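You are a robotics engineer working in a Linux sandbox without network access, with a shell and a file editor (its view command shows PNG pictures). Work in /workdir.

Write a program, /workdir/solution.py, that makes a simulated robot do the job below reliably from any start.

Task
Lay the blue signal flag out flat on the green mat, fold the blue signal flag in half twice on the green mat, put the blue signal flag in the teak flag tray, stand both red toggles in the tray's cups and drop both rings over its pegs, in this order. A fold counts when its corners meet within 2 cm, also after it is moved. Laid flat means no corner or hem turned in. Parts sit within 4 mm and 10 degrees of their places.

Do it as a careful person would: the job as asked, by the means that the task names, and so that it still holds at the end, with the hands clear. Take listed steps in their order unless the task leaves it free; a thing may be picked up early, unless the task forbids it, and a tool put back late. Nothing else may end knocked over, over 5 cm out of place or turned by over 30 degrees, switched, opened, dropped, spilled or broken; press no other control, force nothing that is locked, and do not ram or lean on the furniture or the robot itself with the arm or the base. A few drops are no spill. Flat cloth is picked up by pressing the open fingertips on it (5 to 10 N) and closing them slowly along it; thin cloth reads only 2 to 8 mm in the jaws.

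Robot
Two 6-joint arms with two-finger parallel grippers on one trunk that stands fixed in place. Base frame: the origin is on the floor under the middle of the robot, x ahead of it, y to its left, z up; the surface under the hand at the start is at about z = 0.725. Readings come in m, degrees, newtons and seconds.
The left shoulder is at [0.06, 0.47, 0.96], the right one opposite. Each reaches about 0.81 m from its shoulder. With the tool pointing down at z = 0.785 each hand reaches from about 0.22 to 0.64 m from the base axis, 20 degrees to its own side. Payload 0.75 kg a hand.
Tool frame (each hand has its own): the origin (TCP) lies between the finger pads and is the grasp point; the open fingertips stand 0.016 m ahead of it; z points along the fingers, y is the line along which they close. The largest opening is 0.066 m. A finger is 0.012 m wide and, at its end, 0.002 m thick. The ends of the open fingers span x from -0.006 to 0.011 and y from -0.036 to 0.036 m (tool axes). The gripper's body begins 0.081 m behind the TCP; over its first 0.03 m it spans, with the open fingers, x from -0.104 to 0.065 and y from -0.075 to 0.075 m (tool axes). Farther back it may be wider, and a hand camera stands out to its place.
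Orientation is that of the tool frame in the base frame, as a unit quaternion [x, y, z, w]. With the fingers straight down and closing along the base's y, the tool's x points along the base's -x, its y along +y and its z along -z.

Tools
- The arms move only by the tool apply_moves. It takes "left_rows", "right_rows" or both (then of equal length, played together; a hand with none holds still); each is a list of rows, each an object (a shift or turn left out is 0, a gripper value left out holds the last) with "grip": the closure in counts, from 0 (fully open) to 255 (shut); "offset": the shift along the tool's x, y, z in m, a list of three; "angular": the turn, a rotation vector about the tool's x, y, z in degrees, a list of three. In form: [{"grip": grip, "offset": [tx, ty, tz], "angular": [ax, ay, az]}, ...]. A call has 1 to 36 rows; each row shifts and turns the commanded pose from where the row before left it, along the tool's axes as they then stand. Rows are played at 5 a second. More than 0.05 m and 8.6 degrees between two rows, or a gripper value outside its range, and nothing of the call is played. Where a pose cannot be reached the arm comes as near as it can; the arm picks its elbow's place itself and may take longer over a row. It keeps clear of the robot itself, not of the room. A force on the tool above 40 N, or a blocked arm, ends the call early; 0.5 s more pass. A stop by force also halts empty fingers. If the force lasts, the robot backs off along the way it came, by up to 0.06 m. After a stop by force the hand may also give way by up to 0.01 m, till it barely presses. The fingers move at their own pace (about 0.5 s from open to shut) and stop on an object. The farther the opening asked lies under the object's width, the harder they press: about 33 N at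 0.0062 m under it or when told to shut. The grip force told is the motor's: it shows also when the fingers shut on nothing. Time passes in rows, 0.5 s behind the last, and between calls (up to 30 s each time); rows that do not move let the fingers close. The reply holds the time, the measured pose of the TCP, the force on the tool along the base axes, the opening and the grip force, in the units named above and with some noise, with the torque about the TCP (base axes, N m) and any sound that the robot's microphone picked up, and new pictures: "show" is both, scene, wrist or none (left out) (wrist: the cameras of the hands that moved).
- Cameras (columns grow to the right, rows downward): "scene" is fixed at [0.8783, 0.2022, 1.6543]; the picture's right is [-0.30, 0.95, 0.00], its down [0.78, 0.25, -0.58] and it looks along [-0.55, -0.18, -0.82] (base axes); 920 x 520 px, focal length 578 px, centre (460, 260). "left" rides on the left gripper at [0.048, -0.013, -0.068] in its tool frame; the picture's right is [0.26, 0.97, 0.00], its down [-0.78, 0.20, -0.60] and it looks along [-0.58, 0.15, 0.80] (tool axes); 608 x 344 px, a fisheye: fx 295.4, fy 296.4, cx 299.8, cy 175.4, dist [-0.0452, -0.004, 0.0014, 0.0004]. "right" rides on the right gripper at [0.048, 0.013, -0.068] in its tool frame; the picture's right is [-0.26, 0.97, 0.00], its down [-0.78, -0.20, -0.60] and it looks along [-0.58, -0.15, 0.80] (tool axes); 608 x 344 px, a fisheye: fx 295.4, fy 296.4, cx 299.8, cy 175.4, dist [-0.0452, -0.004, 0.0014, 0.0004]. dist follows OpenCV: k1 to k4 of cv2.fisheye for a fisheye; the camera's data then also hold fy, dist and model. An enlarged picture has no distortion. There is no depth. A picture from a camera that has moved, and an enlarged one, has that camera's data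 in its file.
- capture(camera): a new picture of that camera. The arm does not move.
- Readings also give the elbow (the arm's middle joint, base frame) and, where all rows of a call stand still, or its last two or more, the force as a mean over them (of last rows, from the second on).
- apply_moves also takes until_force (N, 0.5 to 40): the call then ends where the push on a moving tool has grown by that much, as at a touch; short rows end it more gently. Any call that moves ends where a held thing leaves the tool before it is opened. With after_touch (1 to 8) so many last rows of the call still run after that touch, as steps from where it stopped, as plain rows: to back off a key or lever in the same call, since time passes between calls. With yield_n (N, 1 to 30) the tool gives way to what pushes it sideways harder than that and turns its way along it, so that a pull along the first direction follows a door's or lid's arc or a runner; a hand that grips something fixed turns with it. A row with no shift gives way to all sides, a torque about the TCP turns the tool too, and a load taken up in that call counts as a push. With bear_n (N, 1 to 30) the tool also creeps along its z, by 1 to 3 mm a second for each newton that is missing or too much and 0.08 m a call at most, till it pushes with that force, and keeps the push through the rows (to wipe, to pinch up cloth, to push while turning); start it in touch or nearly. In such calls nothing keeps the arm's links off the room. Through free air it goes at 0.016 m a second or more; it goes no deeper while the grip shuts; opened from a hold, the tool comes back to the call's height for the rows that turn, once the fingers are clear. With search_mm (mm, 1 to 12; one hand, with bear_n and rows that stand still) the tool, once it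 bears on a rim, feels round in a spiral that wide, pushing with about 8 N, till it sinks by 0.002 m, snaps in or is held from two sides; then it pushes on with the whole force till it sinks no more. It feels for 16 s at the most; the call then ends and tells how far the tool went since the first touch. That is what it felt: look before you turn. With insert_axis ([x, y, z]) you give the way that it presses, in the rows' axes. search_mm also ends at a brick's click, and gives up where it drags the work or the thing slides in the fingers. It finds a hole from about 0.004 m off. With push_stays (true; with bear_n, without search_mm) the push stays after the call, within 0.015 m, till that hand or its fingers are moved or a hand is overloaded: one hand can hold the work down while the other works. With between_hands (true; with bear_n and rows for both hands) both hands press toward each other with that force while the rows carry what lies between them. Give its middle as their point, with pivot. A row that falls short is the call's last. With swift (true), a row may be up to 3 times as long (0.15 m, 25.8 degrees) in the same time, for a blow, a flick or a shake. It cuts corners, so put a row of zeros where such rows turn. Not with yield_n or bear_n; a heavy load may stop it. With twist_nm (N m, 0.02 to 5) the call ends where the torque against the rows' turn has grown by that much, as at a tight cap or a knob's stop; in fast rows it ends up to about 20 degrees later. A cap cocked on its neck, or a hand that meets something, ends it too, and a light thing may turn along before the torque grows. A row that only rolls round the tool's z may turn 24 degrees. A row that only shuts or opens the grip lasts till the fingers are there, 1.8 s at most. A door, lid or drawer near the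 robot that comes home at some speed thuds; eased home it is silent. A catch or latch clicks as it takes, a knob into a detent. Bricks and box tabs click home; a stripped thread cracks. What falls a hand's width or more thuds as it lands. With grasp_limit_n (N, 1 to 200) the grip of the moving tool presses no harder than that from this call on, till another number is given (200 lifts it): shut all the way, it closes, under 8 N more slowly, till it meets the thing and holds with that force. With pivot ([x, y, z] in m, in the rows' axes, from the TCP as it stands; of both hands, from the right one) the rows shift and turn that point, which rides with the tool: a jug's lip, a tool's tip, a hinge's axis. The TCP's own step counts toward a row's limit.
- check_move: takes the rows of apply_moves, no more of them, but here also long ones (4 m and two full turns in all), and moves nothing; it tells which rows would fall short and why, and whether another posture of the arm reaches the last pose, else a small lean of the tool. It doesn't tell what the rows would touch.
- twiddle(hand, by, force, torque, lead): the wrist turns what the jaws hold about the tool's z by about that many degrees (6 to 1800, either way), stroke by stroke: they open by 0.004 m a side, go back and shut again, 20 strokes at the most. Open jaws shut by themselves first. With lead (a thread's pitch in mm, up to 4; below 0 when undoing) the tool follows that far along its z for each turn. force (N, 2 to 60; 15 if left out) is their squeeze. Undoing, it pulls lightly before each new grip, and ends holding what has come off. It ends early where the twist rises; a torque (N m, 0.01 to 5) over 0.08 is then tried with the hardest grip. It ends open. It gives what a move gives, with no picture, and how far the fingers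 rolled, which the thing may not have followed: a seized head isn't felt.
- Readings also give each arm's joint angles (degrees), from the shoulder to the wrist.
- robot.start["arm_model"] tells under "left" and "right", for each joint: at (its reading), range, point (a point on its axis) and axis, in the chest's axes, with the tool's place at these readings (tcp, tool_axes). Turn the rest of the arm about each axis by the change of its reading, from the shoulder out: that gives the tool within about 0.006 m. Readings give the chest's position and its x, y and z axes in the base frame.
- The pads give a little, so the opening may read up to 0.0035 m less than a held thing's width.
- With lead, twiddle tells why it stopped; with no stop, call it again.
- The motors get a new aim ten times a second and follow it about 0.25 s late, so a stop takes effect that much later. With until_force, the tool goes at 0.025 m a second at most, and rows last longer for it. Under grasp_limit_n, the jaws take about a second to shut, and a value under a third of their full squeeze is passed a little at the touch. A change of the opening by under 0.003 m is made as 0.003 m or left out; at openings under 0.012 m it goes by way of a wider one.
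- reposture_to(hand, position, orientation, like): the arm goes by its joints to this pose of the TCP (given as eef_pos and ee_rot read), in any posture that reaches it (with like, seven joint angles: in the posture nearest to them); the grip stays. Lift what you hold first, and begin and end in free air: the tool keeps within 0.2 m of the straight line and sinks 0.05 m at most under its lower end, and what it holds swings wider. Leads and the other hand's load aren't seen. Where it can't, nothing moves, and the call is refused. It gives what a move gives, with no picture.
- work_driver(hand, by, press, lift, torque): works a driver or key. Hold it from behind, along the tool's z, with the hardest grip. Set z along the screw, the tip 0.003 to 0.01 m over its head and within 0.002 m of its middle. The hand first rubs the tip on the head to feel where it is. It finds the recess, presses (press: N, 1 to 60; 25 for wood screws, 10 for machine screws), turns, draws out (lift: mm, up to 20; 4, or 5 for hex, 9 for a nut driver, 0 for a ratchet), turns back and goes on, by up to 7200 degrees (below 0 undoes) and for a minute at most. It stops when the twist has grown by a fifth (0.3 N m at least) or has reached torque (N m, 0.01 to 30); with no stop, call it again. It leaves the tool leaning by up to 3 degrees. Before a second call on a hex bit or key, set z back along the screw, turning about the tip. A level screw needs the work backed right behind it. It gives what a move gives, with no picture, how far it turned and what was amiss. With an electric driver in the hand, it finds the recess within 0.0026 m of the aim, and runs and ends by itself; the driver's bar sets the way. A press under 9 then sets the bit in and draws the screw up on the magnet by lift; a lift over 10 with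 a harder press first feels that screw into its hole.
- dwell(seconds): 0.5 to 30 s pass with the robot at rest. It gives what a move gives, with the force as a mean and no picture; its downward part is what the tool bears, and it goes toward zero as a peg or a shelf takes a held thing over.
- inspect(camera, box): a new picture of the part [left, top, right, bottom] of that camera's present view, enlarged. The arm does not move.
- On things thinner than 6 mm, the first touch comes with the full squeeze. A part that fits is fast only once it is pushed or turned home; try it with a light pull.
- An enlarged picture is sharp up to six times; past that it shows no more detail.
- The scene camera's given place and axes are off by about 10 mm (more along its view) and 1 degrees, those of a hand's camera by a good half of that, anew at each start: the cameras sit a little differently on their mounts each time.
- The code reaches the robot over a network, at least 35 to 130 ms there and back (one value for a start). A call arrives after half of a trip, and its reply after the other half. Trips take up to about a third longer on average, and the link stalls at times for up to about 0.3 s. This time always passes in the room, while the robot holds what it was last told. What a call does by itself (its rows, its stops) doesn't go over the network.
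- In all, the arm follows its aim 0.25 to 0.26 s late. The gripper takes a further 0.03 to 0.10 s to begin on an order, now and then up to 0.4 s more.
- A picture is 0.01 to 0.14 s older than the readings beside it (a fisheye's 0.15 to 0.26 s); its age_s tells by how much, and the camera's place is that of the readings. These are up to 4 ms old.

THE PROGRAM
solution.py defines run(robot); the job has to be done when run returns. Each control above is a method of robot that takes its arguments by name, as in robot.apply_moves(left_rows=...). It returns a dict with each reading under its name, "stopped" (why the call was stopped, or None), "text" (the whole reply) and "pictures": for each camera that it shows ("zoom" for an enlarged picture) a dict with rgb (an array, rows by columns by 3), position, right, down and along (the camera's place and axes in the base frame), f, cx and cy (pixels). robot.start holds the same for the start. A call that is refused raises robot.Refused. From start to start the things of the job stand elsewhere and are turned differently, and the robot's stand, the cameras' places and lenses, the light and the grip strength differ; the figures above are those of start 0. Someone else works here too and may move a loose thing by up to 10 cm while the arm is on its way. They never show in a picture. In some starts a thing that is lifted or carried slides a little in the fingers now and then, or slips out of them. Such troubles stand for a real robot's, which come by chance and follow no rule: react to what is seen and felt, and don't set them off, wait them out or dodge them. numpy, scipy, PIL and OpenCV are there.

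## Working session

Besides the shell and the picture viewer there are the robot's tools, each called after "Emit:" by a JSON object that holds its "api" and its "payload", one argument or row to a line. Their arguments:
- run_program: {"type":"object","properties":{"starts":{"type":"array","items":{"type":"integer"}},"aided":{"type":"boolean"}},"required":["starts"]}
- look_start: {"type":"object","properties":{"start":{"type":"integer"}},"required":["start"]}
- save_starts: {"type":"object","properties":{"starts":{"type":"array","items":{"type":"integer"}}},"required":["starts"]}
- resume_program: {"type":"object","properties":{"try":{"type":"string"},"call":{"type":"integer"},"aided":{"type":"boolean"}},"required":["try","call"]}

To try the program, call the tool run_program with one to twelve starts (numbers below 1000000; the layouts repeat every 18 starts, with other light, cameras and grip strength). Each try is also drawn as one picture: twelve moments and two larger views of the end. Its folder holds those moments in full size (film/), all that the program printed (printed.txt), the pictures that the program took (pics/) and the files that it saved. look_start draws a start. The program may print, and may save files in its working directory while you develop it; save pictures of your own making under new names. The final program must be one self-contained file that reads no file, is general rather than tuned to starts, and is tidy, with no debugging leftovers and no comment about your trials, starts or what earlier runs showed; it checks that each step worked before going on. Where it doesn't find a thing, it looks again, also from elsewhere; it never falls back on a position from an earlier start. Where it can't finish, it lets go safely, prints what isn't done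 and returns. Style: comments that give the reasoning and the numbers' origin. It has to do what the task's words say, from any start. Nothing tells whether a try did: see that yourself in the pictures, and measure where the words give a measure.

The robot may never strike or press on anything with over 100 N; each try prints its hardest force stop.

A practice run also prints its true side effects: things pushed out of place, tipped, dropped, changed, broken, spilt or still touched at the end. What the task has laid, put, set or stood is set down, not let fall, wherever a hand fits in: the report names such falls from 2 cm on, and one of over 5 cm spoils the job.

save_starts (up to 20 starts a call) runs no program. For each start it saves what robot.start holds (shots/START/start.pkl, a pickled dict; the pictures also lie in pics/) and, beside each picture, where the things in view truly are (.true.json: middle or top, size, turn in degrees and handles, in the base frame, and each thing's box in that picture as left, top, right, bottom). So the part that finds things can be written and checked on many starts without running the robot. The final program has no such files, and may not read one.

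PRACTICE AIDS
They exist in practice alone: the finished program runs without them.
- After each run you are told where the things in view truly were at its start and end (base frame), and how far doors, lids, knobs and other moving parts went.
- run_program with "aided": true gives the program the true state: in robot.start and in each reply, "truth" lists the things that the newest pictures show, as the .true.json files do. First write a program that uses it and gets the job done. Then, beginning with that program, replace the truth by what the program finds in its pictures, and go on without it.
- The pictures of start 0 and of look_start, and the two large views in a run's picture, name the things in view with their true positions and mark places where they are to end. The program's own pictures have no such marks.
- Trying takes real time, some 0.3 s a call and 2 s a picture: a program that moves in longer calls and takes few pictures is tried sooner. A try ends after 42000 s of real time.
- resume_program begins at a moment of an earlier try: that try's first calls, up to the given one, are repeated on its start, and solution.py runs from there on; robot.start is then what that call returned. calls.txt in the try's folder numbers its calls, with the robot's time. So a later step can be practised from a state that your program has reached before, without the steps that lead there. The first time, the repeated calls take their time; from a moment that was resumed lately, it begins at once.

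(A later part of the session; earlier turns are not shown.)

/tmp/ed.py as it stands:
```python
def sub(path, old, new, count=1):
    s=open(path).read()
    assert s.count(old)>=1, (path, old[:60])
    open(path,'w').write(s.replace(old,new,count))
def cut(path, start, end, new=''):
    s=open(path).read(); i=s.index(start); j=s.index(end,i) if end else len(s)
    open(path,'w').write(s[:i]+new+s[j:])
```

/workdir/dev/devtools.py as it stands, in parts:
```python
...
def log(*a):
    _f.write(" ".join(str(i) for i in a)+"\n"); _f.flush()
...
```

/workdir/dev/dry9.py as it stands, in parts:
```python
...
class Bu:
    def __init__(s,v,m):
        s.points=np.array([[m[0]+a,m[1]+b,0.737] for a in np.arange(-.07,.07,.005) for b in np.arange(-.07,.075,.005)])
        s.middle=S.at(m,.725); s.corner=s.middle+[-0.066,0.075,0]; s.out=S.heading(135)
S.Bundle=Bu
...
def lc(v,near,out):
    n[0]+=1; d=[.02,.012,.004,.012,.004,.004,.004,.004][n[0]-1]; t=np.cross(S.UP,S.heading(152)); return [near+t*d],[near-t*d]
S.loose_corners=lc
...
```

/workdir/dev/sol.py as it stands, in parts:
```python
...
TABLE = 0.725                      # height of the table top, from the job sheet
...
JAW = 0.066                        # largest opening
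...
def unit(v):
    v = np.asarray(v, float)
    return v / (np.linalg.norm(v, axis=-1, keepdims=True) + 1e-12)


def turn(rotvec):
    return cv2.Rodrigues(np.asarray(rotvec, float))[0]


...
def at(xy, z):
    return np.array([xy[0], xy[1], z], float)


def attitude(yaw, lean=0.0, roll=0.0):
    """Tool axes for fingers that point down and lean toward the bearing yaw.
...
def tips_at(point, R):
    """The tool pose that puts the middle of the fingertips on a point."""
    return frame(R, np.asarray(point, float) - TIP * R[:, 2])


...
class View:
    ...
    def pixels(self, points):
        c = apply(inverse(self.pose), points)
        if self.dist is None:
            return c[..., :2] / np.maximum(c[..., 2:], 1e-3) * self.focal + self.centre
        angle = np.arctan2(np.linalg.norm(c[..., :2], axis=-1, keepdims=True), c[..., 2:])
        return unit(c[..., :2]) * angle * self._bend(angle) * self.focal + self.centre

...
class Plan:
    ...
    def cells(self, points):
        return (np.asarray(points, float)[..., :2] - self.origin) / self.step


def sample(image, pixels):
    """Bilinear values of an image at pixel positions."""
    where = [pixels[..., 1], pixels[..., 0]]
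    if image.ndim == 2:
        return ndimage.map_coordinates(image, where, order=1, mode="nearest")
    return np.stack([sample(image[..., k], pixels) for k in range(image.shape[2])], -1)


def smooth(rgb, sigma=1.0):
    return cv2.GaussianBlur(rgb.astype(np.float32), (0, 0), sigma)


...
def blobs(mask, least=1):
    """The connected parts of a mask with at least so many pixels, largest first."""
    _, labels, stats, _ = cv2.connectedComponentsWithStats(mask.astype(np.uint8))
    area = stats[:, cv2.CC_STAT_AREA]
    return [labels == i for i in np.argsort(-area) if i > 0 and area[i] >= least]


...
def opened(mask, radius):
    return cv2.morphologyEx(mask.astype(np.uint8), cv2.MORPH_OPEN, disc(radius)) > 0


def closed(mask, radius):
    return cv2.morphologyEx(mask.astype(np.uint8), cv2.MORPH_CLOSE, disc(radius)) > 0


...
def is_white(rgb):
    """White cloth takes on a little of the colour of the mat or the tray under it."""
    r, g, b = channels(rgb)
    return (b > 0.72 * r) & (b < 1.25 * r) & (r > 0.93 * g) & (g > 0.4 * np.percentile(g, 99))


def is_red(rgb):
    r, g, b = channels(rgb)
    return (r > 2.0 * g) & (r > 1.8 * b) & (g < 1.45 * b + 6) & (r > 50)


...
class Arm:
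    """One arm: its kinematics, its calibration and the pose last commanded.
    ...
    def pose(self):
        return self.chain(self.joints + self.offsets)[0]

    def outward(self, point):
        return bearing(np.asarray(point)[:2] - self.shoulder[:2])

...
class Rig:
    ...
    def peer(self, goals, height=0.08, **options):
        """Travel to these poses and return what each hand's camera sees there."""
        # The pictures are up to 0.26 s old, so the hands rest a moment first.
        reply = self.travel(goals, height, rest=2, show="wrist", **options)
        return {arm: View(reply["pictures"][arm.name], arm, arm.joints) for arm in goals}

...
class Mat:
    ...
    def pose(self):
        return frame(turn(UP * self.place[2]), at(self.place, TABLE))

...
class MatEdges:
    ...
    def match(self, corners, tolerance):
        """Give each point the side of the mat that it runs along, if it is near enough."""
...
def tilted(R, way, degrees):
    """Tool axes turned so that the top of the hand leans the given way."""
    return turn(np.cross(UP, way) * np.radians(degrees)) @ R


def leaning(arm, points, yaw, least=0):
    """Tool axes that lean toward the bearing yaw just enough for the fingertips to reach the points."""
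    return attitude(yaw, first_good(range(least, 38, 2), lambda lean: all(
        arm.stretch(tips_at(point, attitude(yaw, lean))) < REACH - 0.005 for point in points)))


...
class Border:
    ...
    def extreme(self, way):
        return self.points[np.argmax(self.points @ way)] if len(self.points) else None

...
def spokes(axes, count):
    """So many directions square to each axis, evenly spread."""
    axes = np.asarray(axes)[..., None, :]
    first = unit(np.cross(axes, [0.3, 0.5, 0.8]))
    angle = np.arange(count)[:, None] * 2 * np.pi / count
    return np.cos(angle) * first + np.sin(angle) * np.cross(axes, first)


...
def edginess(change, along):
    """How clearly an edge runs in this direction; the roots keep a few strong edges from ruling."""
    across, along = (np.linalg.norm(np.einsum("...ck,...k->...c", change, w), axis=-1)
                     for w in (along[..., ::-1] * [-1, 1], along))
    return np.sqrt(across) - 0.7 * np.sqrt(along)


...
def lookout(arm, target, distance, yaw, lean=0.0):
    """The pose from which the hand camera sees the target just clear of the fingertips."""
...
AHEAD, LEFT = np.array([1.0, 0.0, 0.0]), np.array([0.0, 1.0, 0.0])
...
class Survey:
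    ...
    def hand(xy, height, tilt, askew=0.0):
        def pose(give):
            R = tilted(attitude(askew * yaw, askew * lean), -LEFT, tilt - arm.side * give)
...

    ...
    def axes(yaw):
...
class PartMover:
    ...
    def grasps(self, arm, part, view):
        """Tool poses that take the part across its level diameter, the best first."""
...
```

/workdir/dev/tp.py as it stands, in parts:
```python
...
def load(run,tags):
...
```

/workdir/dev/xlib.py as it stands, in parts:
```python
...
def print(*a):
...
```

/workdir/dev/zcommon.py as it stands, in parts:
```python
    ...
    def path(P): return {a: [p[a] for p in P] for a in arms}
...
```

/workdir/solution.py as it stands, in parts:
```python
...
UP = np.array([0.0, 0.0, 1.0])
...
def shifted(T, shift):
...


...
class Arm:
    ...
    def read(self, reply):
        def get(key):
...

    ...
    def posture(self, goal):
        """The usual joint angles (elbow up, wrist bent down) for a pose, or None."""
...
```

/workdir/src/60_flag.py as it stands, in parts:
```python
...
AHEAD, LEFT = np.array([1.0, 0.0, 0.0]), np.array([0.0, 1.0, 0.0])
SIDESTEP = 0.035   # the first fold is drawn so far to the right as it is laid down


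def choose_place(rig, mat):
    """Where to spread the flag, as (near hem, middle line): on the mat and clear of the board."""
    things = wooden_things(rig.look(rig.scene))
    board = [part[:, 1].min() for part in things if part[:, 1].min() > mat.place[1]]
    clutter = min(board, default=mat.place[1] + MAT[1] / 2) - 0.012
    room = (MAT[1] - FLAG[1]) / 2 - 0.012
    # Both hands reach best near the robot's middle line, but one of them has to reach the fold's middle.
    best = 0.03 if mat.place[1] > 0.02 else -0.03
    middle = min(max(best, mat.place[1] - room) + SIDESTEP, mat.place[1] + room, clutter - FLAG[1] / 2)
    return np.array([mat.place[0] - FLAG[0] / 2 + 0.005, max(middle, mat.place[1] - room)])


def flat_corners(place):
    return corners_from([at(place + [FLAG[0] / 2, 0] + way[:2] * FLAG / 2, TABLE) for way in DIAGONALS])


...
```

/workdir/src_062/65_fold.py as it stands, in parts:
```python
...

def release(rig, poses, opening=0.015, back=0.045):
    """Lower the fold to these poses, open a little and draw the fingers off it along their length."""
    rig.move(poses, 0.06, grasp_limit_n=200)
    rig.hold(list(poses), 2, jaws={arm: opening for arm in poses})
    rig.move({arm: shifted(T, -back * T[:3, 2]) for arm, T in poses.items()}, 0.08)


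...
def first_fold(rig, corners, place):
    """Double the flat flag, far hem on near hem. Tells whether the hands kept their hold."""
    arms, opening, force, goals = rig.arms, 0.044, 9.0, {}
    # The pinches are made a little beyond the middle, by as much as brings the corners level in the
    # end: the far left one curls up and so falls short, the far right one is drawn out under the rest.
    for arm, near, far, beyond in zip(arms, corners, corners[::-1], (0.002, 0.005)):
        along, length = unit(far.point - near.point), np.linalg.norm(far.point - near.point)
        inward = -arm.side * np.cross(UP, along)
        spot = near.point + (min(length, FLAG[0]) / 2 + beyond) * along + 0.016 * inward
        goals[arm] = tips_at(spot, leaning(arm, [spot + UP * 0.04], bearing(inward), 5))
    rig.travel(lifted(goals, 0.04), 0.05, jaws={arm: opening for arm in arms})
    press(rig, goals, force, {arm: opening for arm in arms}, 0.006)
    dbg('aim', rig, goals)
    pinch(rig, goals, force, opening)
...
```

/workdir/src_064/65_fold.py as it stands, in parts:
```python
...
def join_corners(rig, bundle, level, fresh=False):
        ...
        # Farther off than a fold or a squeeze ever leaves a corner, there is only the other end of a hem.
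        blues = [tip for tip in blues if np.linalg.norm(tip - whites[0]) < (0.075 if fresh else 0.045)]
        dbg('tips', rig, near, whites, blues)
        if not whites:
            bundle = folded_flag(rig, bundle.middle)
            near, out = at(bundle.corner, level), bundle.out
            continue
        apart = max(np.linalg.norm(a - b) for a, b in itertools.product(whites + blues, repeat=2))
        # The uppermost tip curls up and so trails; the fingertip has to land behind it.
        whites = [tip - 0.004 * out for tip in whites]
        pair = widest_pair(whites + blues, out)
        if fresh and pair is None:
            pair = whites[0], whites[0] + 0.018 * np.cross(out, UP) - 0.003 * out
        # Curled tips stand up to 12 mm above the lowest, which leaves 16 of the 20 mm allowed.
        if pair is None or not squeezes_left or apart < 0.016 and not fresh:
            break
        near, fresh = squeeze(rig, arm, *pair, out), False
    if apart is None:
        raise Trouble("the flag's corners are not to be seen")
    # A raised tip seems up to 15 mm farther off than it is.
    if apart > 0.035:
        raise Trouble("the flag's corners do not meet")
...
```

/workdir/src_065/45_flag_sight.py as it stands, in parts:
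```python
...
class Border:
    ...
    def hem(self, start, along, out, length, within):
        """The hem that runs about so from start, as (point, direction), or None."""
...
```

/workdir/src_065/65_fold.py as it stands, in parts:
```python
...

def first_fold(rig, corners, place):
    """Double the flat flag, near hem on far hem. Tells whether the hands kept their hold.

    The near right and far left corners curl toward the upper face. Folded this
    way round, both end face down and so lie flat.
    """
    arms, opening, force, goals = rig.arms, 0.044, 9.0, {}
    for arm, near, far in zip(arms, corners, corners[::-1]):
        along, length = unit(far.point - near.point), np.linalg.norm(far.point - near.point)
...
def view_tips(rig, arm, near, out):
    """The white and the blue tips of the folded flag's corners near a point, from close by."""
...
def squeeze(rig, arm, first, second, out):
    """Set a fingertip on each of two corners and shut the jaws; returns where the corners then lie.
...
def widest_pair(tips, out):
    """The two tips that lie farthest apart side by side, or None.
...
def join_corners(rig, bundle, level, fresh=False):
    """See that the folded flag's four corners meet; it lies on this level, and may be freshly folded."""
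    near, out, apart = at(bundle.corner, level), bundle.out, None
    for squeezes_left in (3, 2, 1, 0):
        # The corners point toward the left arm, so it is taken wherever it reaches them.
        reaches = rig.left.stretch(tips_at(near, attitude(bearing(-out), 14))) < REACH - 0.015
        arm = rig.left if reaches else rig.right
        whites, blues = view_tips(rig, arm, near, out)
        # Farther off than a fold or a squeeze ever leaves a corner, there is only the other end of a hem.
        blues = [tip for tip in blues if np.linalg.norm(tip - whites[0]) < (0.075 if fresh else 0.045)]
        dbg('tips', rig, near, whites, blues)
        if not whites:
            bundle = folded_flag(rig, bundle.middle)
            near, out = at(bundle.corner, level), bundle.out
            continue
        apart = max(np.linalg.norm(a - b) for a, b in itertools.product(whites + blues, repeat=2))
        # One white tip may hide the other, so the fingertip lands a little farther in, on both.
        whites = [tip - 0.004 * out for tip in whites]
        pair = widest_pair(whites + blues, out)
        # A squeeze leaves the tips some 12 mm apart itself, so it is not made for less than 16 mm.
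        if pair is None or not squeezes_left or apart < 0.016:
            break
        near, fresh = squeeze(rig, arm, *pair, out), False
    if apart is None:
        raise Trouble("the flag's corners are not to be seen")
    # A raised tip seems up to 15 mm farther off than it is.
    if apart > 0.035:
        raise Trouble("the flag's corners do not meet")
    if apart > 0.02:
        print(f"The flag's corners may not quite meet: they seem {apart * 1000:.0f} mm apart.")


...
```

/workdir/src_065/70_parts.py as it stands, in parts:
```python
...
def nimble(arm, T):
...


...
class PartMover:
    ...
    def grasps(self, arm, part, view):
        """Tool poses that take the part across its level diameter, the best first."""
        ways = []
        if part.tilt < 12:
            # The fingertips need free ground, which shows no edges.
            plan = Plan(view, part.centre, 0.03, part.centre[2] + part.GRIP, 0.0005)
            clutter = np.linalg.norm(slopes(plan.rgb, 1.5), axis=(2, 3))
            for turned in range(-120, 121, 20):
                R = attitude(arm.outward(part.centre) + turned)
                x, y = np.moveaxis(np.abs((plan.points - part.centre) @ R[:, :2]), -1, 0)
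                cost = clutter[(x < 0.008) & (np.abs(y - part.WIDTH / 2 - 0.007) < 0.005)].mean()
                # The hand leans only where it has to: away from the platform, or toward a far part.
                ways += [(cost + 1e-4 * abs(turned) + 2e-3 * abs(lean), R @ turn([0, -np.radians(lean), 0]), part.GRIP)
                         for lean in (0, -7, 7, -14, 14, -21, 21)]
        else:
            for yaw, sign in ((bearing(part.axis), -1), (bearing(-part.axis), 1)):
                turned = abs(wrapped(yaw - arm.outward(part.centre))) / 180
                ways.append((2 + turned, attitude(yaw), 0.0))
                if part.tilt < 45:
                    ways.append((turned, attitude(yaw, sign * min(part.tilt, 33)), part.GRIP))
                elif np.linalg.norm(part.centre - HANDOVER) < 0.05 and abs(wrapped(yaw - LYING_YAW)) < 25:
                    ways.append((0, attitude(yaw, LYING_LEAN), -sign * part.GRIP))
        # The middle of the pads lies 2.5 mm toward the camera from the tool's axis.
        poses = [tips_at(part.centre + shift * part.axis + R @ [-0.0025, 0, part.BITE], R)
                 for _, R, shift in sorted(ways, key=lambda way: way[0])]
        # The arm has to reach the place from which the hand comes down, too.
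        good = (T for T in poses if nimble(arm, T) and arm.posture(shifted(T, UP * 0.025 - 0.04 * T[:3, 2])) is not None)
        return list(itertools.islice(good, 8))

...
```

```bash
cd /workdir; R=$(ls runs | tail -1 | cut -c1-3); for d in runs/${R}_start*; do echo "== $d"; grep -h "^P \|^Q \|short\|TROUBLE\|STOP\|UNREACH\|tips W" $d/log.txt | grep -v "Q down\|Q END\|width 25" | cut -c1-132 | head -16; done
```

```text
== runs/065_start256
   short [0, 8, 1, 23] [8, 14] True width 373
P HUNG    t59 L short/in/z [-42, 18] [50, 38] R [-42, -16] [50, 40] at [210, 167] [208, -191] 0.11 0.901
P SWUNG   t61 L short/in/z [-1, 25] [13, 0] R [10, -3] [9, 4] at [342, 168] [342, -204] 0.47 0.752
P PULLED  t62 L short/in/z [4, -1] [1, 0] R [10, -2] [9, 2] at [357, 136] [353, -241] 0.45 0.75
P FOLD1   t72 L short/in/z [2, -1] [1, 0] R [9, -4] [11, 3] at [361, 138] [368, -236] 0.47 0.742
Q FOLD2   t113 MAX 41 H 41 at [325,-31] [[1,10,7],[3,-27,0],[-12,3,0],[8,14,0]] top 0.763 w66.0 w19.8 
   tips W [[5, 15]] B [[-15, 5]] spread 22 near off [2, 20] true [[0, 10], [3, -27], [-12, 3], [8, 14]]
Q SQ      t134 MAX 43 H 43 at [307,-4] [[0,8,11],[2,-28,0],[-6,6,0],[5,15,0]] top 0.763 w11.9 w11.0 
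   tips W [[-1, 6], [0, 15]] B [[-10, 6]] spread 13 near off [7, -9] true [[0, 8], [2, -28], [-6, 6], [5, 15]]
== runs/065_start257
   short [0, 9, 3, 17] [8, 10] True width 372
P HUNG    t58 L short/in/z [-26, 21] [44, 35] R [-57, -12] [45, 39] at [229, 172] [203, -190] 0.1 0.902
P SWUNG   t59 L short/in/z [-10, 30] [9, 0] R [5, -6] [9, 4] at [343, 175] [337, -200] 0.48 0.753
P PULLED  t61 L short/in/z [-8, 18] [0, 0] R [5, -5] [9, 2] at [356, 142] [346, -234] 0.47 0.751
P FOLD1   t70 L short/in/z [-8, 18] [0, 0] R [2, -9] [11, 3] at [359, 139] [365, -234] 0.49 0.739
Q FOLD2   t113 MAX 34 H 34 at [324,-31] [[6,6,2],[-13,-4,0],[-9,10,0],[16,-13,1]] top 0.762 w65.9 w20.0 
   tips W [[5, 7]] B [[-13, -2], [-10, 12]] spread 20 near off [7, 7] true [[6, 6], [-13, -4], [-9, 10], [16, -13]]
Q SQ      t134 MAX 24 H 24 at [303,-4] [[4,8,1],[-10,-3,0],[-4,7,0],[9,-13,2]] top 0.759 w11.8 w10.7 
   tips W [[3, 7]] B [[-12, -3], [-5, 8]] spread 18 near off [12, -17] true [[4, 8], [-10, -3], [-4, 7], [9, -13]]
Q SQ      t151 MAX 23 H 23 at [285,19] [[3,8,8],[-4,-1,0],[-7,4,8],[9,-12,2]] top 0.758 w11.8 w10.7 
   tips W [[4, 7]] B [[-7, 4]] spread 12 near off [9, -14] true [[3, 8], [-4, -1], [-7, 4], [9, -12]]
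== runs/065_start263
   short [1, 6, 2, 23] [6, 14] True width 374
P HUNG    t53 L short/in/z [-52, 14] [47, 43] R [-37, -12] [45, 32] at [210, 249] [212, -108] 0.11 0.901
P SWUNG   t55 L short/in/z [-14, 25] [10, 0] R [4, -7] [11, 3] at [334, 248] [338, -121] 0.46 0.749
P PULLED  t56 L short/in/z [-14, 13] [0, 0] R [3, -7] [11, 3] at [351, 216] [352, -154] 0.46 0.746
P FOLD1   t61 L short/in/z [-14, 13] [0, 0] R [0, -11] [13, 2] at [358, 215] [370, -152] 0.46 0.741
Q FOLD2   t102 MAX 20 H 20 at [324,81] [[-7,4,0],[0,-1,0],[-3,6,0],[9,-8,2]] top 0.756 w19.8 w66.0 
   tips W [[-9, 6]] B [[-6, 8]] spread 5 near off [-7, 0] true [[-7, 4], [0, -1], [-3, 6], [9, -8]]
== runs/065_start264
   STOP 7.4 stopped in row 3 (right hand): the force on the tool passed its limit 
   short [-2, 7, 1, 20] [6, 11] True width 375
P HUNG    t66 L short/in/z [-33, 19] [55, 43] R [-46, -9] [49, 36] at [210, 301] [201, -59] 0.11 0.899
P SWUNG   t67 L short/in/z [0, 22] [12, 0] R [10, -4] [10, 5] at [345, 298] [345, -72] 0.43 0.767
P PULLED  t68 L short/in/z [0, -2] [1, 0] R [10, 0] [11, 3] at [361, 268] [352, -108] 0.44 0.751
P FOLD1   t73 L short/in/z [-1, -4] [1, 0] R [10, -4] [16, 3] at [375, 267] [369, -104] 0.46 0.741
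Q FOLD2   t120 MAX 32 H 32 at [335,94] [[-2,9,1],[1,-17,0],[-5,-6,0],[5,15,0]] top 0.756 w20.2 w66.0 
   tips W [[-4, 9], [3, 15]] B [] spread 9 near off [-2, 7] true [[-2, 9], [1, -17], [-5, -6], [5, 15]]
== runs/065_start266
   short [2, 6, 1, 16] [7, 7] True width 376
P HUNG    t57 L short/in/z [-39, 19] [51, 40] R [-51, -9] [57, 39] at [205, 122] [184, -240] 0.12 0.899
P SWUNG   t58 L short/in/z [0, 25] [8, 0] R [11, -4] [14, 4] at [348, 122] [344, -248] 0.44 0.754
P PULLED  t60 L short/in/z [2, -3] [1, 0] R [11, -3] [12, 3] at [365, 90] [353, -282] 0.43 0.752
P FOLD1   t69 L short/in/z [1, -4] [1, 0] R [11, -4] [12, 3] at [370, 87] [376, -284] 0.45 0.74
Q FOLD2   t112 MAX 26 H 26 at [334,-23] [[-12,-8,5],[12,2,0],[6,9,0],[-7,-4,0]] top 0.766 w65.8 w20.1 
   tips W [[-10, -4]] B [[2, 9]] spread 18 near off [-13, -12] true [[-12, -8], [12, 2], [6, 9], [-7, -4]]
Q SQ      t131 MAX 28 H 28 at [312,0] [[-14,-5,3],[13,3,0],[2,6,0],[-2,-3,0]] top 0.764 w11.5 w11.1 
   tips W [[-15, -6]] B [[0, 5]] spread 19 near off [12, -14] true [[-14, -5], [13, 3], [2, 6], [-2, -3]]
Q SQ      t148 MAX 23 H 22 at [284,20] [[-12,-2,5],[10,0,0],[2,4,1],[0,-3,7]] top 0.765 w12.0 w11.1 
   tips W [[-9, -4]] B [[0, 4]] spread 11 near off [15, -15] true [[-12, -2], [10, 0], [2, 4], [0, -3]]
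== runs/065_start267
   short [-1, 12, 3, 21] [12, 12] True width 370
P HUNG    t60 L short/in/z [-24, 18] [47, 39] R [-67, -16] [42, 41] at [236, 164] [202, -195] 0.15 0.901
P SWUNG   t61 L short/in/z [-14, 30] [10, 0] R [5, -8] [15, 8] at [336, 164] [336, -208] 0.47 0.753
P PULLED  t62 L short/in/z [-12, 19] [0, 0] R [5, -8] [16, 3] at [352, 132] [348, -242] 0.46 0.752
P FOLD1   t72 L short/in/z [-15, 17] [0, 0] R [4, -7] [11, 2] at [357, 131] [369, -242] 0.46 0.74
Q FOLD2   t112 MAX 39 H 39 at [329,-30] [[-8,0,6],[-9,-1,0],[-7,13,5],[24,-11,3]] top 0.779 w66.1 w19.9 
   tips W [[-8, 0]] B [[-12, 2]] spread 4 near off [-6, -1] true [[-8, 0], [-9, -1], [-7, 13], [24, -11]]
== runs/065_start268
   short [0, 8, 0, 14] [9, 6] True width 373
P HUNG    t67 L short/in/z [-37, 21] [47, 45] R [-45, -15] [45, 40] at [220, 302] [199, -58] 0.11 0.901
P SWUNG   t68 L short/in/z [-4, 27] [12, 0] R [2, -6] [16, 5] at [342, 300] [340, -70] 0.46 0.754
P PULLED  t70 L short/in/z [-2, -1] [0, 0] R [3, -4] [15, 2] at [356, 271] [347, -103] 0.45 0.749
P FOLD1   t79 L short/in/z [-1, -2] [1, 0] R [-1, -8] [17, 3] at [370, 265] [362, -104] 0.47 0.743
Q FOLD2   t136 MAX 25 H 25 at [328,99] [[0,11,0],[-3,-14,0],[-1,-7,0],[3,10,0]] top 0.758 w19.7 w65.9 
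   tips W [[0, 12]] B [] spread 0 near off [21, 9] true [[0, 11], [-3, -14], [-1, -7], [3, 10]]
== runs/065_start269
   short [-2, 6, 1, 22] [6, 15] True width 374
P HUNG    t58 L short/in/z [-41, 18] [47, 32] R [-50, -16] [45, 31] at [210, 160] [208, -199] 0.12 0.899
P SWUNG   t59 L short/in/z [-6, 28] [9, 0] R [15, -4] [9, 4] at [336, 163] [346, -212] 0.48 0.753
P PULLED  t60 L short/in/z [-5, 16] [0, 0] R [15, -4] [10, 3] at [353, 131] [354, -245] 0.48 0.749
P FOLD1   t70 L short/in/z [-5, 17] [0, 0] R [14, -6] [10, 2] at [365, 129] [372, -246] 0.49 0.742
Q FOLD2   t113 MAX 36 H 36 at [329,-36] [[7,4,1],[-3,3,0],[-17,8,0],[12,-14,1]] top 0.759 w66.1 w19.9 
   tips W [[5, 4]] B [[-18, 9]] spread 24 near off [3, 3] true [[7, 4], [-3, 3], [-17, 8], [12, -14]]
Q SQ      t137 MAX 30 H 30 at [305,-8] [[6,4,3],[-3,2,0],[-13,7,0],[9,-14,2]] top 0.758 w12.0 w10.9 
   tips W [[6, 4]] B [[-14, 7]] spread 20 near off [11, -12] true [[6, 4], [-3, 2], [-13, 7], [9, -14]]
Q SQ      t154 MAX 28 H 28 at [287,14] [[9,1,8],[-2,4,0],[-12,9,0],[6,-13,2]] top 0.757 w12.3 w10.9 
   tips W [[10, 2]] B [[-14, 9]] spread 25 near off [8, -10] true [[9, 1], [-2, 4], [-12, 9], [6, -13]]
== runs/065_start270
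   short [2, 10, 2, 17] [9, 8] True width 372
P HUNG    t57 L short/in/z [-38, 22] [44, 34] R [-39, -19] [46, 37] at [216, 202] [201, -158] 0.12 0.901
P SWUNG   t58 L short/in/z [-7, 32] [7, 0] R [6, -6] [9, 5] at [343, 199] [342, -176] 0.45 0.757
P PULLED  t60 L short/in/z [-7, 19] [0, 0] R [5, -6] [9, 4] at [358, 169] [347, -207] 0.46 0.753
P FOLD1   t64 L short/in/z [-10, 18] [0, 0] R [4, -8] [9, 2] at [366, 165] [370, -209] 0.47 0.742
Q FOLD2   t105 MAX 33 H 33 at [329,-28] [[-5,-1,1],[-4,3,0],[-1,14,0],[9,-18,1]] top 0.766 w66.1 w19.8 
   tips W [[-7, -1]] B [[-7, 3], [-4, 14]] spread 15 near off [-5, -2] true [[-5, -1], [-4, 3], [-1, 14], [9, -18]]
== runs/065_start271
   short [0, 10, 1, 23] [10, 15] True width 371
P HUNG    t58 L short/in/z [-43, 19] [41, 35] R [-50, -20] [46, 34] at [210, 173] [194, -181] 0.11 0.897
P SWUNG   t60 L short/in/z [-22, 45] [5, 2] R [8, -6] [14, 4] at [345, 177] [333, -193] 0.47 0.752
P PULLED  t61 L short/in/z [-28, 32] [0, 1] R [8, -10] [20, 4] at [358, 144] [346, -224] 0.47 0.75
P FOLD1   t65 L short/in/z [-32, 31] [0, 1] R [8, -13] [22, 3] at [361, 140] [369, -225] 0.47 0.747
Q FOLD2   t118 MAX 46 H 46 at [329,-31] [[-11,23,0],[2,-11,0],[-16,-6,0],[24,-7,3]] top 0.764 w66.0 w20.4 
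   tips W [[-13, 24]] B [[-18, -3]] spread 27 near off [8, 22] true [[-11, 23], [2, -11], [-16, -6], [24, -7]]
Q SQ      t143 MAX 42 H 42 at [310,-10] [[-15,10,5],[5,-2,0],[-13,-1,0],[24,-5,5]] top 0.762 w11.6 w11.4 
   tips W [[-17, 9]] B [[-16, 0]] spread 10 near off [-2, -2] true [[-15, 10], [5, -2], [-13, -1], [24, -5]]
== runs/065_start272
   short [1, 11, 0, 27] [10, 17] True width 368
P HUNG    t58 L short/in/z [-47, 19] [49, 33] R [-58, -19] [44, 39] at [209, 249] [204, -106] 0.13 0.9
P SWUNG   t60 L short/in/z [-3, 19] [0, 0] R [4, -9] [16, 13] at [342, 251] [339, -122] 0.47 0.752
P PULLED  t61 L short/in/z [-2, 20] [0, 0] R [3, -12] [15, 1] at [355, 218] [350, -155] 0.47 0.752
P FOLD1   t66 L short/in/z [-4, 20] [0, 0] R [1, -11] [10, 3] at [366, 217] [363, -156] 0.48 0.742
Q FOLD2   t106 MAX 25 H 25 at [325,83] [[1,15,0],[-5,-9,0],[-7,1,0],[11,-6,1]] top 0.76 w19.8 w65.7 
   tips W [[0, 14]] B [[-7, 1]] spread 15 near off [11, 13] true [[1, 15], [-5, -9], [-7, 1], [11, -6]]
== runs/065_start273
   short [-1, 14, -1, 18] [13, 12] True width 371
P HUNG    t58 L short/in/z [-29, 21] [46, 38] R [-56, -16] [45, 38] at [236, 171] [203, -188] 0.14 0.903
P SWUNG   t60 L short/in/z [-9, 31] [10, 0] R [6, -8] [14, 5] at [340, 173] [334, -200] 0.46 0.753
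P PULLED  t61 L short/in/z [-7, 19] [0, 0] R [5, -8] [14, 2] at [352, 139] [346, -235] 0.47 0.75
P FOLD1   t69 L short/in/z [-6, 20] [0, 0] R [2, -10] [15, 2] at [358, 137] [363, -236] 0.49 0.74
Q FOLD2   t124 MAX 46 H 45 at [324,-49] [[-4,8,22],[-1,-16,0],[-8,24,1],[13,-16,11]] top 0.761 w65.9 w19.7 
   tips W [[5, 1]] B [[-11, 24]] spread 28 near off [-4, 2] true [[-4, 8], [-1, -16], [-8, 24], [13, -16]]
```

```bash
cd /workdir; grep -h -B3 -A6 "STOP" runs/065_start264/log.txt | cut -c1-150 | head -14; cat > /tmp/rt.py <<'E'
import sys,re,glob,json,numpy as np
np.set_printoptions(suppress=True,linewidth=200,precision=0)
M=np.array([[1,1],[-1,1]])/2**.5
F=[];E=[]
for run in sys.argv[1:]:
    for d in sorted(glob.glob(f'/workdir/runs/{run}_start*')):
        rows=[]
        for l in open(d+'/log.txt'):
            m=re.match(r'Q (FOLD2|SQ)\s+t\d+ MAX (\d+) H \d+ at \S+ (\S+)',l)
            if m:
                C=np.array(json.loads(m[3]),float); rows.append((m[2],np.c_[C[:,:2]@M.T,C[:,2]]))
        if not rows: continue
        F.append(rows[0][1]); E.append(rows[-1][1])
        if run!='058': print(d[-12:].replace('_start',':'),' | '.join(f"{a} "+' '.join(f'{r:.0f},{t:.0f}' for r,t,z in C) for a,C in rows))
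for n,X in (('FOLD2',F),('END',E)):
    X=np.array(X); print(n,'median (radial,tang,z) per corner',np.median(X,0).tolist().__repr__()[:0],np.median(X,0).round().astype(int).tolist(),'sd',X.std(0).round().astype(int).tolist())
E
python3 /tmp/rt.py 058 060 061
```

```text
   V tray t4 [406, -272] -2.7 err [2, 2] 0.3
   STOP 7.4 stopped in row 3 (right hand): the force on the tool passed its limit 
   A wall     t9 r [ 424.2 -394.2   31. ] w0.0 F [0.  0.7 0.1] 
   A slid     t9 r [ 424.2 -394.2   31. ] w0.0 F [0.  0.7 0.1] 
   V tray t12 [505, -287] -2.2 err [2, 3] 0.8
   A wall     t17 r [ 521.3 -410.8   12.9] w5.8 F [2.3 1.  7.6] 
   A slid     t19 r [ 421.4 -443.1   12.5] w5.8 F [ 5.2  0.7 -5.9] 
   V tray t23 [409, -319] -4.1 err [2, 2] 0.9
060:252 44 13,18 -4,-1 -7,-21 -1,6 | 39 12,8 -11,6 -7,-24 6,8 | 45 5,16 -11,-6 6,-25 0,16
060:253 48 4,12 3,-6 -1,-25 -5,21 | 30 4,6 -1,-2 -2,-18 -1,13 | 26 4,6 -4,4 -1,-18 1,8 | 20 6,6 -5,-1 -4,-11 4,5
060:254 61 8,4 -4,27 -6,-35 1,3 | 19 6,-1 -4,11 -1,-4 -1,-3 | 24 6,-6 -2,13 1,-1 -4,-6 | 20 4,-1 -3,1 -1,-3 0,1
060:255 31 -1,-11 1,21 6,0 -6,-8 | 16 -1,-1 4,3 3,-1 -5,1 | 15 1,-5 -3,4 2,5 0,-4
060:256 31 9,-12 -6,16 -4,4 3,-7 | 27 6,1 6,1 3,-3 -16,-0 | 23 8,1 4,-1 3,-4 -13,4
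060:257 38 13,-5 -10,21 -5,-4 1,-13 | 35 14,-6 -8,20 -8,-3 3,-11 | 28 2,12 4,7 -2,-13 -5,-6 | 23 0,10 8,1 1,-8 -6,-4
060:258 47 8,-22 -5,23 -3,14 1,-14 | 14 6,-6 0,7 -1,4 -3,-4 | 13 6,-4 0,1 -3,3 -3,-1
060:259 17 -1,-4 5,-2 2,1 -6,5 | 15 2,-1 2,-5 1,0 -4,6 | 18 2,2 4,-5 2,4 -9,1
060:260 36 11,2 -8,13 -2,-23 1,9 | 24 6,4 -4,3 -8,-12 6,6 | 30 9,4 -7,6 -10,-16 8,7 | 38 11,5 -6,5 -10,-20 7,10
060:261 21 1,-11 -1,10 1,-1 -1,4 | 32 -8,-13 4,1 6,-4 0,16 | 36 -12,-5 5,-2 9,-11 -3,17 | 19 -4,-10 1,4 6,1 -3,4
060:262 38 0,6 4,-1 6,-18 -9,15 | 12 1,5 1,-3 1,-6 -4,4 | 10 1,4 0,-3 4,-2 -6,1
061:252 25 -6,-4 4,13 9,-1 -8,-9 | 13 -3,-1 0,4 8,-1 -5,-4
061:253 20 6,-4 1,11 -4,3 -3,-8 | 24 5,-11 -4,12 -3,7 1,-7 | 9 4,1 0,3 -3,-3 1,-1
061:254 22 1,-9 4,12 4,3 -8,-5 | 18 2,-9 1,9 5,-1 -8,1
061:255 39 -2,15 2,-2 6,-23 -6,8 | 28 1,8 -6,4 9,-13 -4,0 | 17 -1,1 -7,0 7,-7 0,7
061:256 46 3,3 2,18 -2,-28 -3,8 | 13 1,1 1,1 -4,-5 2,2
061:257 72 1,23 6,11 0,-48 -7,16 | 79 -0,24 0,17 7,-54 -8,14
061:258 26 5,-12 1,7 1,13 -7,-7 | 26 4,-1 4,5 4,7 -11,-11
061:259 42 1,-18 -3,24 4,11 -4,-18 | 14 0,-7 -1,7 4,6 -2,-5
061:260 31 7,1 -0,13 -4,-18 -2,5 | 35 -1,-1 2,9 6,-13 -7,3 | 17 6,1 -1,4 -1,-10 -3,7
061:261 46 1,8 6,17 1,-29 -6,4 | 19 1,0 1,7 -1,-12 -1,3
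061:262 19 -1,-2 5,6 4,-8 -6,4 | 11 -2,-4 4,4 1,-4 -4,4
061:263 31 11,8 -7,1 -6,-16 2,5 | 18 7,-3 -8,2 -1,-1 1,2
FOLD2 median (radial,tang,z) per corner  [[4, -2, 5], [0, 11, 4], [0, -4, 1], [-4, 3, 14]] sd [[5, 10, 2], [5, 10, 3], [4, 16, 2], [4, 10, 2]]
END median (radial,tang,z) per corner  [[4, 1, 9], [0, 1, 5], [1, -2, 3], [-2, 1, 12]] sd [[4, 7, 8], [6, 5, 3], [4, 12, 4], [5, 8, 8]]
```

```bash
cd /workdir; cp src_062/65_fold.py src_062/45_flag_sight.py src/; cat > /tmp/e3.py <<'E'
exec(open('/tmp/ed.py').read())
cut('src/65_fold.py','def release(rig','def first_fold')
old=open('src_062/60_flag.py').read()
cut('src/60_flag.py','SIDESTEP = 0.035','def flat_corners','\n\n'+old[old.index('def choose_place'):old.index('def flat_corners')])
sub('src/65_fold.py','(0.002, 0.005)','(0.0005, 0.005)')
sub('src/65_fold.py','''        whites, blues = view_tips(rig, arm, near, out)
''','''        whites, blues = view_tips(rig, arm, near, out)
        # Farther off than a fold or a squeeze leaves a corner, there is only the other end of a hem.
        blues = [tip for tip in blues if np.linalg.norm(tip - whites[0]) < (0.075 if fresh else 0.05)]
''')
sub('src/65_fold.py','''        # The uppermost tip curls up and so trails; the fingertip has to land behind it.
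        whites = [tip - 0.004 * out for tip in whites]
        pair = widest_pair(whites + blues, out)
        if fresh and pair is None:
            pair = whites[0], whites[0] + 0.018 * np.cross(UP, out) - 0.003 * out
''','''        pair = widest_pair(whites + blues, out)
        if fresh and pair is None:
            pair = whites[0], whites[0] + 0.018 * np.cross(UP, out) - 0.007 * out
''')
sub('src/65_fold.py','''        near, fresh = squeeze(rig, arm, *pair, out), False
''','''        # The uppermost tip curls up and trails unseen on the white one below, so a fingertip lands behind it.
        pair = [tip - 0.008 * out * any(tip is white for white in whites) for tip in pair]
        near, fresh = squeeze(rig, arm, *pair, out), False
''')
sub('src/70_parts.py','''        # The arm has to reach the place from which the hand comes down, too.
        good = (T for T in poses if nimble(arm, T) and arm.posture(shifted(T, UP * 0.025 - 0.04 * T[:3, 2])) is not None)
''','''        # The arm also has to reach the place from which the hand comes down.
        good = (T for T in poses
                if nimble(arm, T) and arm.posture(shifted(T, UP * 0.025 - 0.04 * T[:3, 2])) is not None)
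''')
E
python3 /tmp/e3.py; python3 dev/build.py; python3 dev/lint.py solution.py -u; awk 'length>110{print FILENAME":"FNR": "$0}' src/*.py | grep -v "dbg("; sed -n 1,12p src/60_flag.py
```

```text
long lines [527, 934, 1027, 1038, 1258, 1263, 1275, 1504, 1555, 1581, 1910, 1952, 1963, 2006, 2034]
src/20_arm.py:271:             if step >= len(heights) and all(arm.pose[2, 3] < T[2, 3] + height + 0.0025 for arm, T in goals.items()):
src/45_flag_sight.py:23:             strip = cv2.dilate(opened(cloth, 1).astype(np.uint8), np.ones((rows, 1)), anchor=(0, rows - 1)) > 0
src/45_flag_sight.py:116:         seams = blobs(closed(ndimage.binary_dilation(blue[0], iterations=5) & opened(is_white(rgb), 2), 2), 60)
src/45_flag_sight.py:127:     """Where the outline of a mask turns sharply within so many mm to either side and points about this way."""
src/47_part_sight.py:69:                 return edginess(change[cells[..., 1], cells[..., 0]], unit(np.gradient(pixels, axis=2))).mean((0, 2))
src/47_part_sight.py:75:         red = is_red(sample(smooth(view.rgb), view.pixels(part.centre + np.outer([-0.7, 0.7], self.HALF * part.axis))))
src/47_part_sight.py:87:         return np.array([centres + radius * spokes(axes[:, 0], 28) - depth * axes for radius, depth in self.CIRCLES])
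src/60_flag.py:54:         self.width = sum(border.extreme(arm.side * LEFT)[1] * arm.side for arm, border in self.borders.items())
src/60_flag.py:108:     goals = {a: tips_at(p, leaning(a, [p + UP * 0.05, p + ways[a]], a.outward(p), 6)) for a, p in spots.items()}
src/60_flag.py:135:             # From the middle on, the roll of a pleat overhangs the white strip, and no fingertip may catch it.
src/65_fold.py:339:                             tilted(attitude(tray.yaw), -tray.pose[:3, 1], tilt)) for left, height, tilt in steps]
src/70_parts.py:36:         """Places where such a part may be: where it just was, then by the scene camera, then by the hands'."""
src/70_parts.py:48:             view = rig.peer({arm: lookout(arm, at([x, y], TABLE), 0.26, arm.outward([x, y]))}, jaws={arm: JAW})[arm]
src/70_parts.py:94:                 ways += [(cost + 1e-4 * abs(turned) + 2e-3 * abs(lean), R @ turn([0, -np.radians(lean), 0]), part.GRIP)
src/70_parts.py:122:         grasp, opening = grasps[2 * (self.misses // 2) % len(grasps)], part.WIDTH + (0.015, 0.008)[self.misses % 2]
# ---------------------------------------------------------------- spreading the flag

AHEAD, LEFT = np.array([1.0, 0.0, 0.0]), np.array([0.0, 1.0, 0.0])


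def choose_place(rig, mat):
    """Where to spread the flag, as (near hem, middle line): on the mat and clear of the board."""
    things = wooden_things(rig.look(rig.scene))
    board = [part[:, 1].min() for part in things if part[:, 1].min() > mat.place[1]]
    clutter = min(board, default=mat.place[1] + MAT[1] / 2) - 0.012
    room = (MAT[1] - FLAG[1]) / 2 - 0.012
    # Both hands reach best near the robot's middle line, but one of them has to reach the flag's middle.
```

```bash
cd /workdir; cat > /tmp/e4.py <<'E'
exec(open('/tmp/ed.py').read())
sub('src/20_arm.py','''            if step >= len(heights) and all(arm.pose[2, 3] < T[2, 3] + height + 0.0025 for arm, T in goals.items()):
''','''            down = all(arm.pose[2, 3] < T[2, 3] + height + 0.0025 for arm, T in goals.items())
            if step >= len(heights) and down:
''')
sub('src/45_flag_sight.py','''            strip = cv2.dilate(opened(cloth, 1).astype(np.uint8), np.ones((rows, 1)), anchor=(0, rows - 1)) > 0
''','''            blue = opened(cloth, 1).astype(np.uint8)
            strip = cv2.dilate(blue, np.ones((rows, 1)), anchor=(0, rows - 1)) > 0
''')
sub('src/45_flag_sight.py','''        seams = blobs(closed(ndimage.binary_dilation(blue[0], iterations=5) & opened(is_white(rgb), 2), 2), 60)
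''','''        white = opened(is_white(rgb), 2) & ndimage.binary_dilation(blue[0], iterations=5)
        seams = blobs(closed(white, 2), 60)
''')
sub('src/45_flag_sight.py','Where the outline of a mask turns sharply within so many mm to either side and points about this way.','Where the outline of a mask turns sharply within this span and points about this way.')
sub('src/47_part_sight.py','''                return edginess(change[cells[..., 1], cells[..., 0]], unit(np.gradient(pixels, axis=2))).mean((0, 2))
''','''                along = unit(np.gradient(pixels, axis=2))
                return edginess(change[cells[..., 1], cells[..., 0]], along).mean((0, 2))
''')
sub('src/47_part_sight.py','''        red = is_red(sample(smooth(view.rgb), view.pixels(part.centre + np.outer([-0.7, 0.7], self.HALF * part.axis))))
''','''        ends = part.centre + np.outer([-0.7, 0.7], self.HALF * part.axis)
        red = is_red(sample(smooth(view.rgb), view.pixels(ends)))
''')
sub('src/47_part_sight.py','''        return np.array([centres + radius * spokes(axes[:, 0], 28) - depth * axes for radius, depth in self.CIRCLES])
''','''        return np.array([centres + radius * spokes(axes[:, 0], 28) - depth * axes
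                         for radius, depth in self.CIRCLES])
''')
sub('src/60_flag.py','''        self.width = sum(border.extreme(arm.side * LEFT)[1] * arm.side for arm, border in self.borders.items())
''','''        self.width = self.borders[rig.left].extreme(LEFT)[1] - self.borders[rig.right].extreme(-LEFT)[1]
''')
sub('src/60_flag.py','''    goals = {a: tips_at(p, leaning(a, [p + UP * 0.05, p + ways[a]], a.outward(p), 6)) for a, p in spots.items()}
''','''    goals = {a: tips_at(p, leaning(a, [p + UP * 0.05, p + ways[a]], a.outward(p), 6))
             for a, p in spots.items()}
''')
sub('src/60_flag.py','# From the middle on, the roll of a pleat overhangs the white strip, and no fingertip may catch it.','# From the middle on, a pleat overhangs the white strip, and no fingertip may catch that.')
sub('src/65_fold.py','''                            tilted(attitude(tray.yaw), -tray.pose[:3, 1], tilt)) for left, height, tilt in steps]
''','''                            tilted(attitude(tray.yaw), -tray.pose[:3, 1], tilt))
                    for left, height, tilt in steps]
''')
sub('src/70_parts.py',"""Places where such a part may be: where it just was, then by the scene camera, then by the hands'.""","""Places where such a part may be: where it just was, then by the scene camera, then by hand.""")
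sub('src/70_parts.py','''            view = rig.peer({arm: lookout(arm, at([x, y], TABLE), 0.26, arm.outward([x, y]))}, jaws={arm: JAW})[arm]
''','''            pose = lookout(arm, at([x, y], TABLE), 0.26, arm.outward([x, y]))
            view = rig.peer({arm: pose}, jaws={arm: JAW})[arm]
''')
sub('src/70_parts.py','''                ways += [(cost + 1e-4 * abs(turned) + 2e-3 * abs(lean), R @ turn([0, -np.radians(lean), 0]), part.GRIP)
                         for lean in (0, -7, 7, -14, 14, -21, 21)]
''','''                for lean in (0, -7, 7, -14, 14, -21, 21):
                    ways.append((cost + 1e-4 * abs(turned) + 2e-3 * abs(lean),
                                 R @ turn([0, -np.radians(lean), 0]), part.GRIP))
''')
sub('src/70_parts.py','''        grasp, opening = grasps[2 * (self.misses // 2) % len(grasps)], part.WIDTH + (0.015, 0.008)[self.misses % 2]
''','''        grasp = grasps[2 * (self.misses // 2) % len(grasps)]
        opening = part.WIDTH + (0.015, 0.008)[self.misses % 2]
''')
E
python3 /tmp/e4.py; sed -n 55,82p src/47_part_sight.py; sed -i 's/s.corner=s.middle+\[-0.066,0.075,0\]; s.out=S.heading(135)/s.corner=s.middle+[0.07,0.075,0]; s.out=S.heading(45)/; s/S.heading(152))/S.heading(62))/' dev/dry9.py; python3 dev/build.py dev/full.py; python3 dev/dry9.py 16 | cut -c1-200 | head; python3 dev/build.py; python3 dev/lint.py solution.py -u
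python3 - <<'E'
import sys,pickle,numpy as np
sys.path[:0]=['/workdir/dev']
import sol as S
st=pickle.load(open('/workdir/shots/16/start.pkl','rb')); a=S.Arm('left',st)
for p in ([0.296,0.468,0.737],[0.26,0.47,0.728],[0.25,0.47,0.747],[0.24,0.47,0.728]):
  for lean in (0,-7,7,-14,14,-21):
    row=[]
    for turned in range(-120,121,40):
        R=S.attitude(a.outward(p)+turned)@S.turn([0,-np.radians(lean),0]); T=S.tips_at(p,R)
        n=S.nimble(a,T); h=a.posture(S.shifted(T,S.UP*0.025-0.04*T[:3,2])) is not None
        row.append('+' if n and h else 'h' if n else '.')
    print(p,lean,''.join(row),end=' | ')
  print()
E
```

```text
        """The part as a close picture shows it near this place, or None; known: so is its axis."""
        scale = view.focal[0] / ((self.centre - view.eye) @ view.pose[:3, 2])
        changes = [slopes(view.rgb, blur * scale) for blur in (0.0007, 0.00025)]
        ray, fits = unit(self.centre - view.eye), []
        # A search with a free tilt may take one edge for another, so the expected tilt is tried too.
        for seed, sway in itertools.product([self] if known else self.seeds(view), (0.015, 0.15)):
            def poses(x):
                return (seed.centre + x[:, :2] @ spokes(ray, 4)[:2] + x[:, 2:3] * ray,
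                        unit(seed.axis + x[:, 3:] @ spokes(seed.axis, 4)[:2]))

            def score(x, change):
                centres, axes = poses(x)
                pixels = view.pixels(self.curves(centres[:, None], axes[:, None], view.eye))
                cells = np.clip(pixels.round(), 0, np.array(change.shape[1::-1]) - 1).astype(int)
                along = unit(np.gradient(pixels, axis=2))
                return edginess(change[cells[..., 1], cells[..., 0]], along).mean((0, 2))
            x = climb(lambda x: score(x, changes[0]), np.zeros(5), [0.002, 0.002, 0.005, sway, sway], 7, 200)
            x = climb(lambda x: score(x, changes[1]), x, [0.0006, 0.0006, 0.003, 0.04, 0.04], 9, 120)[None]
            fits.append((score(x, changes[1])[0], type(self)(*(p[0] for p in poses(x)))))
        quality, part = max(fits, key=lambda fit: fit[0])
        dbg('log', self.NAME, 'fit', sorted([float(f[0].round(2)) for f in fits])[::-1][:3])
        ends = part.centre + np.outer([-0.7, 0.7], self.HALF * part.axis)
        red = is_red(sample(smooth(view.rgb), view.pixels(ends)))
        return part if quality > self.LEAST and red.any() == self.RED else None


class Socket(Part):
    """The top of a cup or peg, known by its circles: each has a radius and lies so far below the top."""
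All done.
16 0.415 0.105 206.29999999999643

long lines []
[0.296, 0.468, 0.737] 0 +++++++ | [0.296, 0.468, 0.737] -7 +++++++ | [0.296, 0.468, 0.737] 7 +++++++ | [0.296, 0.468, 0.737] -14 +++++++ | [0.296, 0.468, 0.737] 14 +++.+++ | [0.296, 0.468, 0.737] -21 +++++++ | 
[0.26, 0.47, 0.728] 0 ...+... | [0.26, 0.47, 0.728] -7 ..+++.. | [0.26, 0.47, 0.728] 7 ....... | [0.26, 0.47, 0.728] -14 ..+++.. | [0.26, 0.47, 0.728] 14 ....... | [0.26, 0.47, 0.728] -21 ..+++.. | 
[0.25, 0.47, 0.747] 0 ....... | [0.25, 0.47, 0.747] -7 ...+... | [0.25, 0.47, 0.747] 7 ....... | [0.25, 0.47, 0.747] -14 ..+++.. | [0.25, 0.47, 0.747] 14 ....... | [0.25, 0.47, 0.747] -21 ..+++.. | 
[0.24, 0.47, 0.728] 0 ....... | [0.24, 0.47, 0.728] -7 ....... | [0.24, 0.47, 0.728] 7 ....... | [0.24, 0.47, 0.728] -14 ...+... | [0.24, 0.47, 0.728] 14 ....... | [0.24, 0.47, 0.728] -21 ..+++.. | 
```

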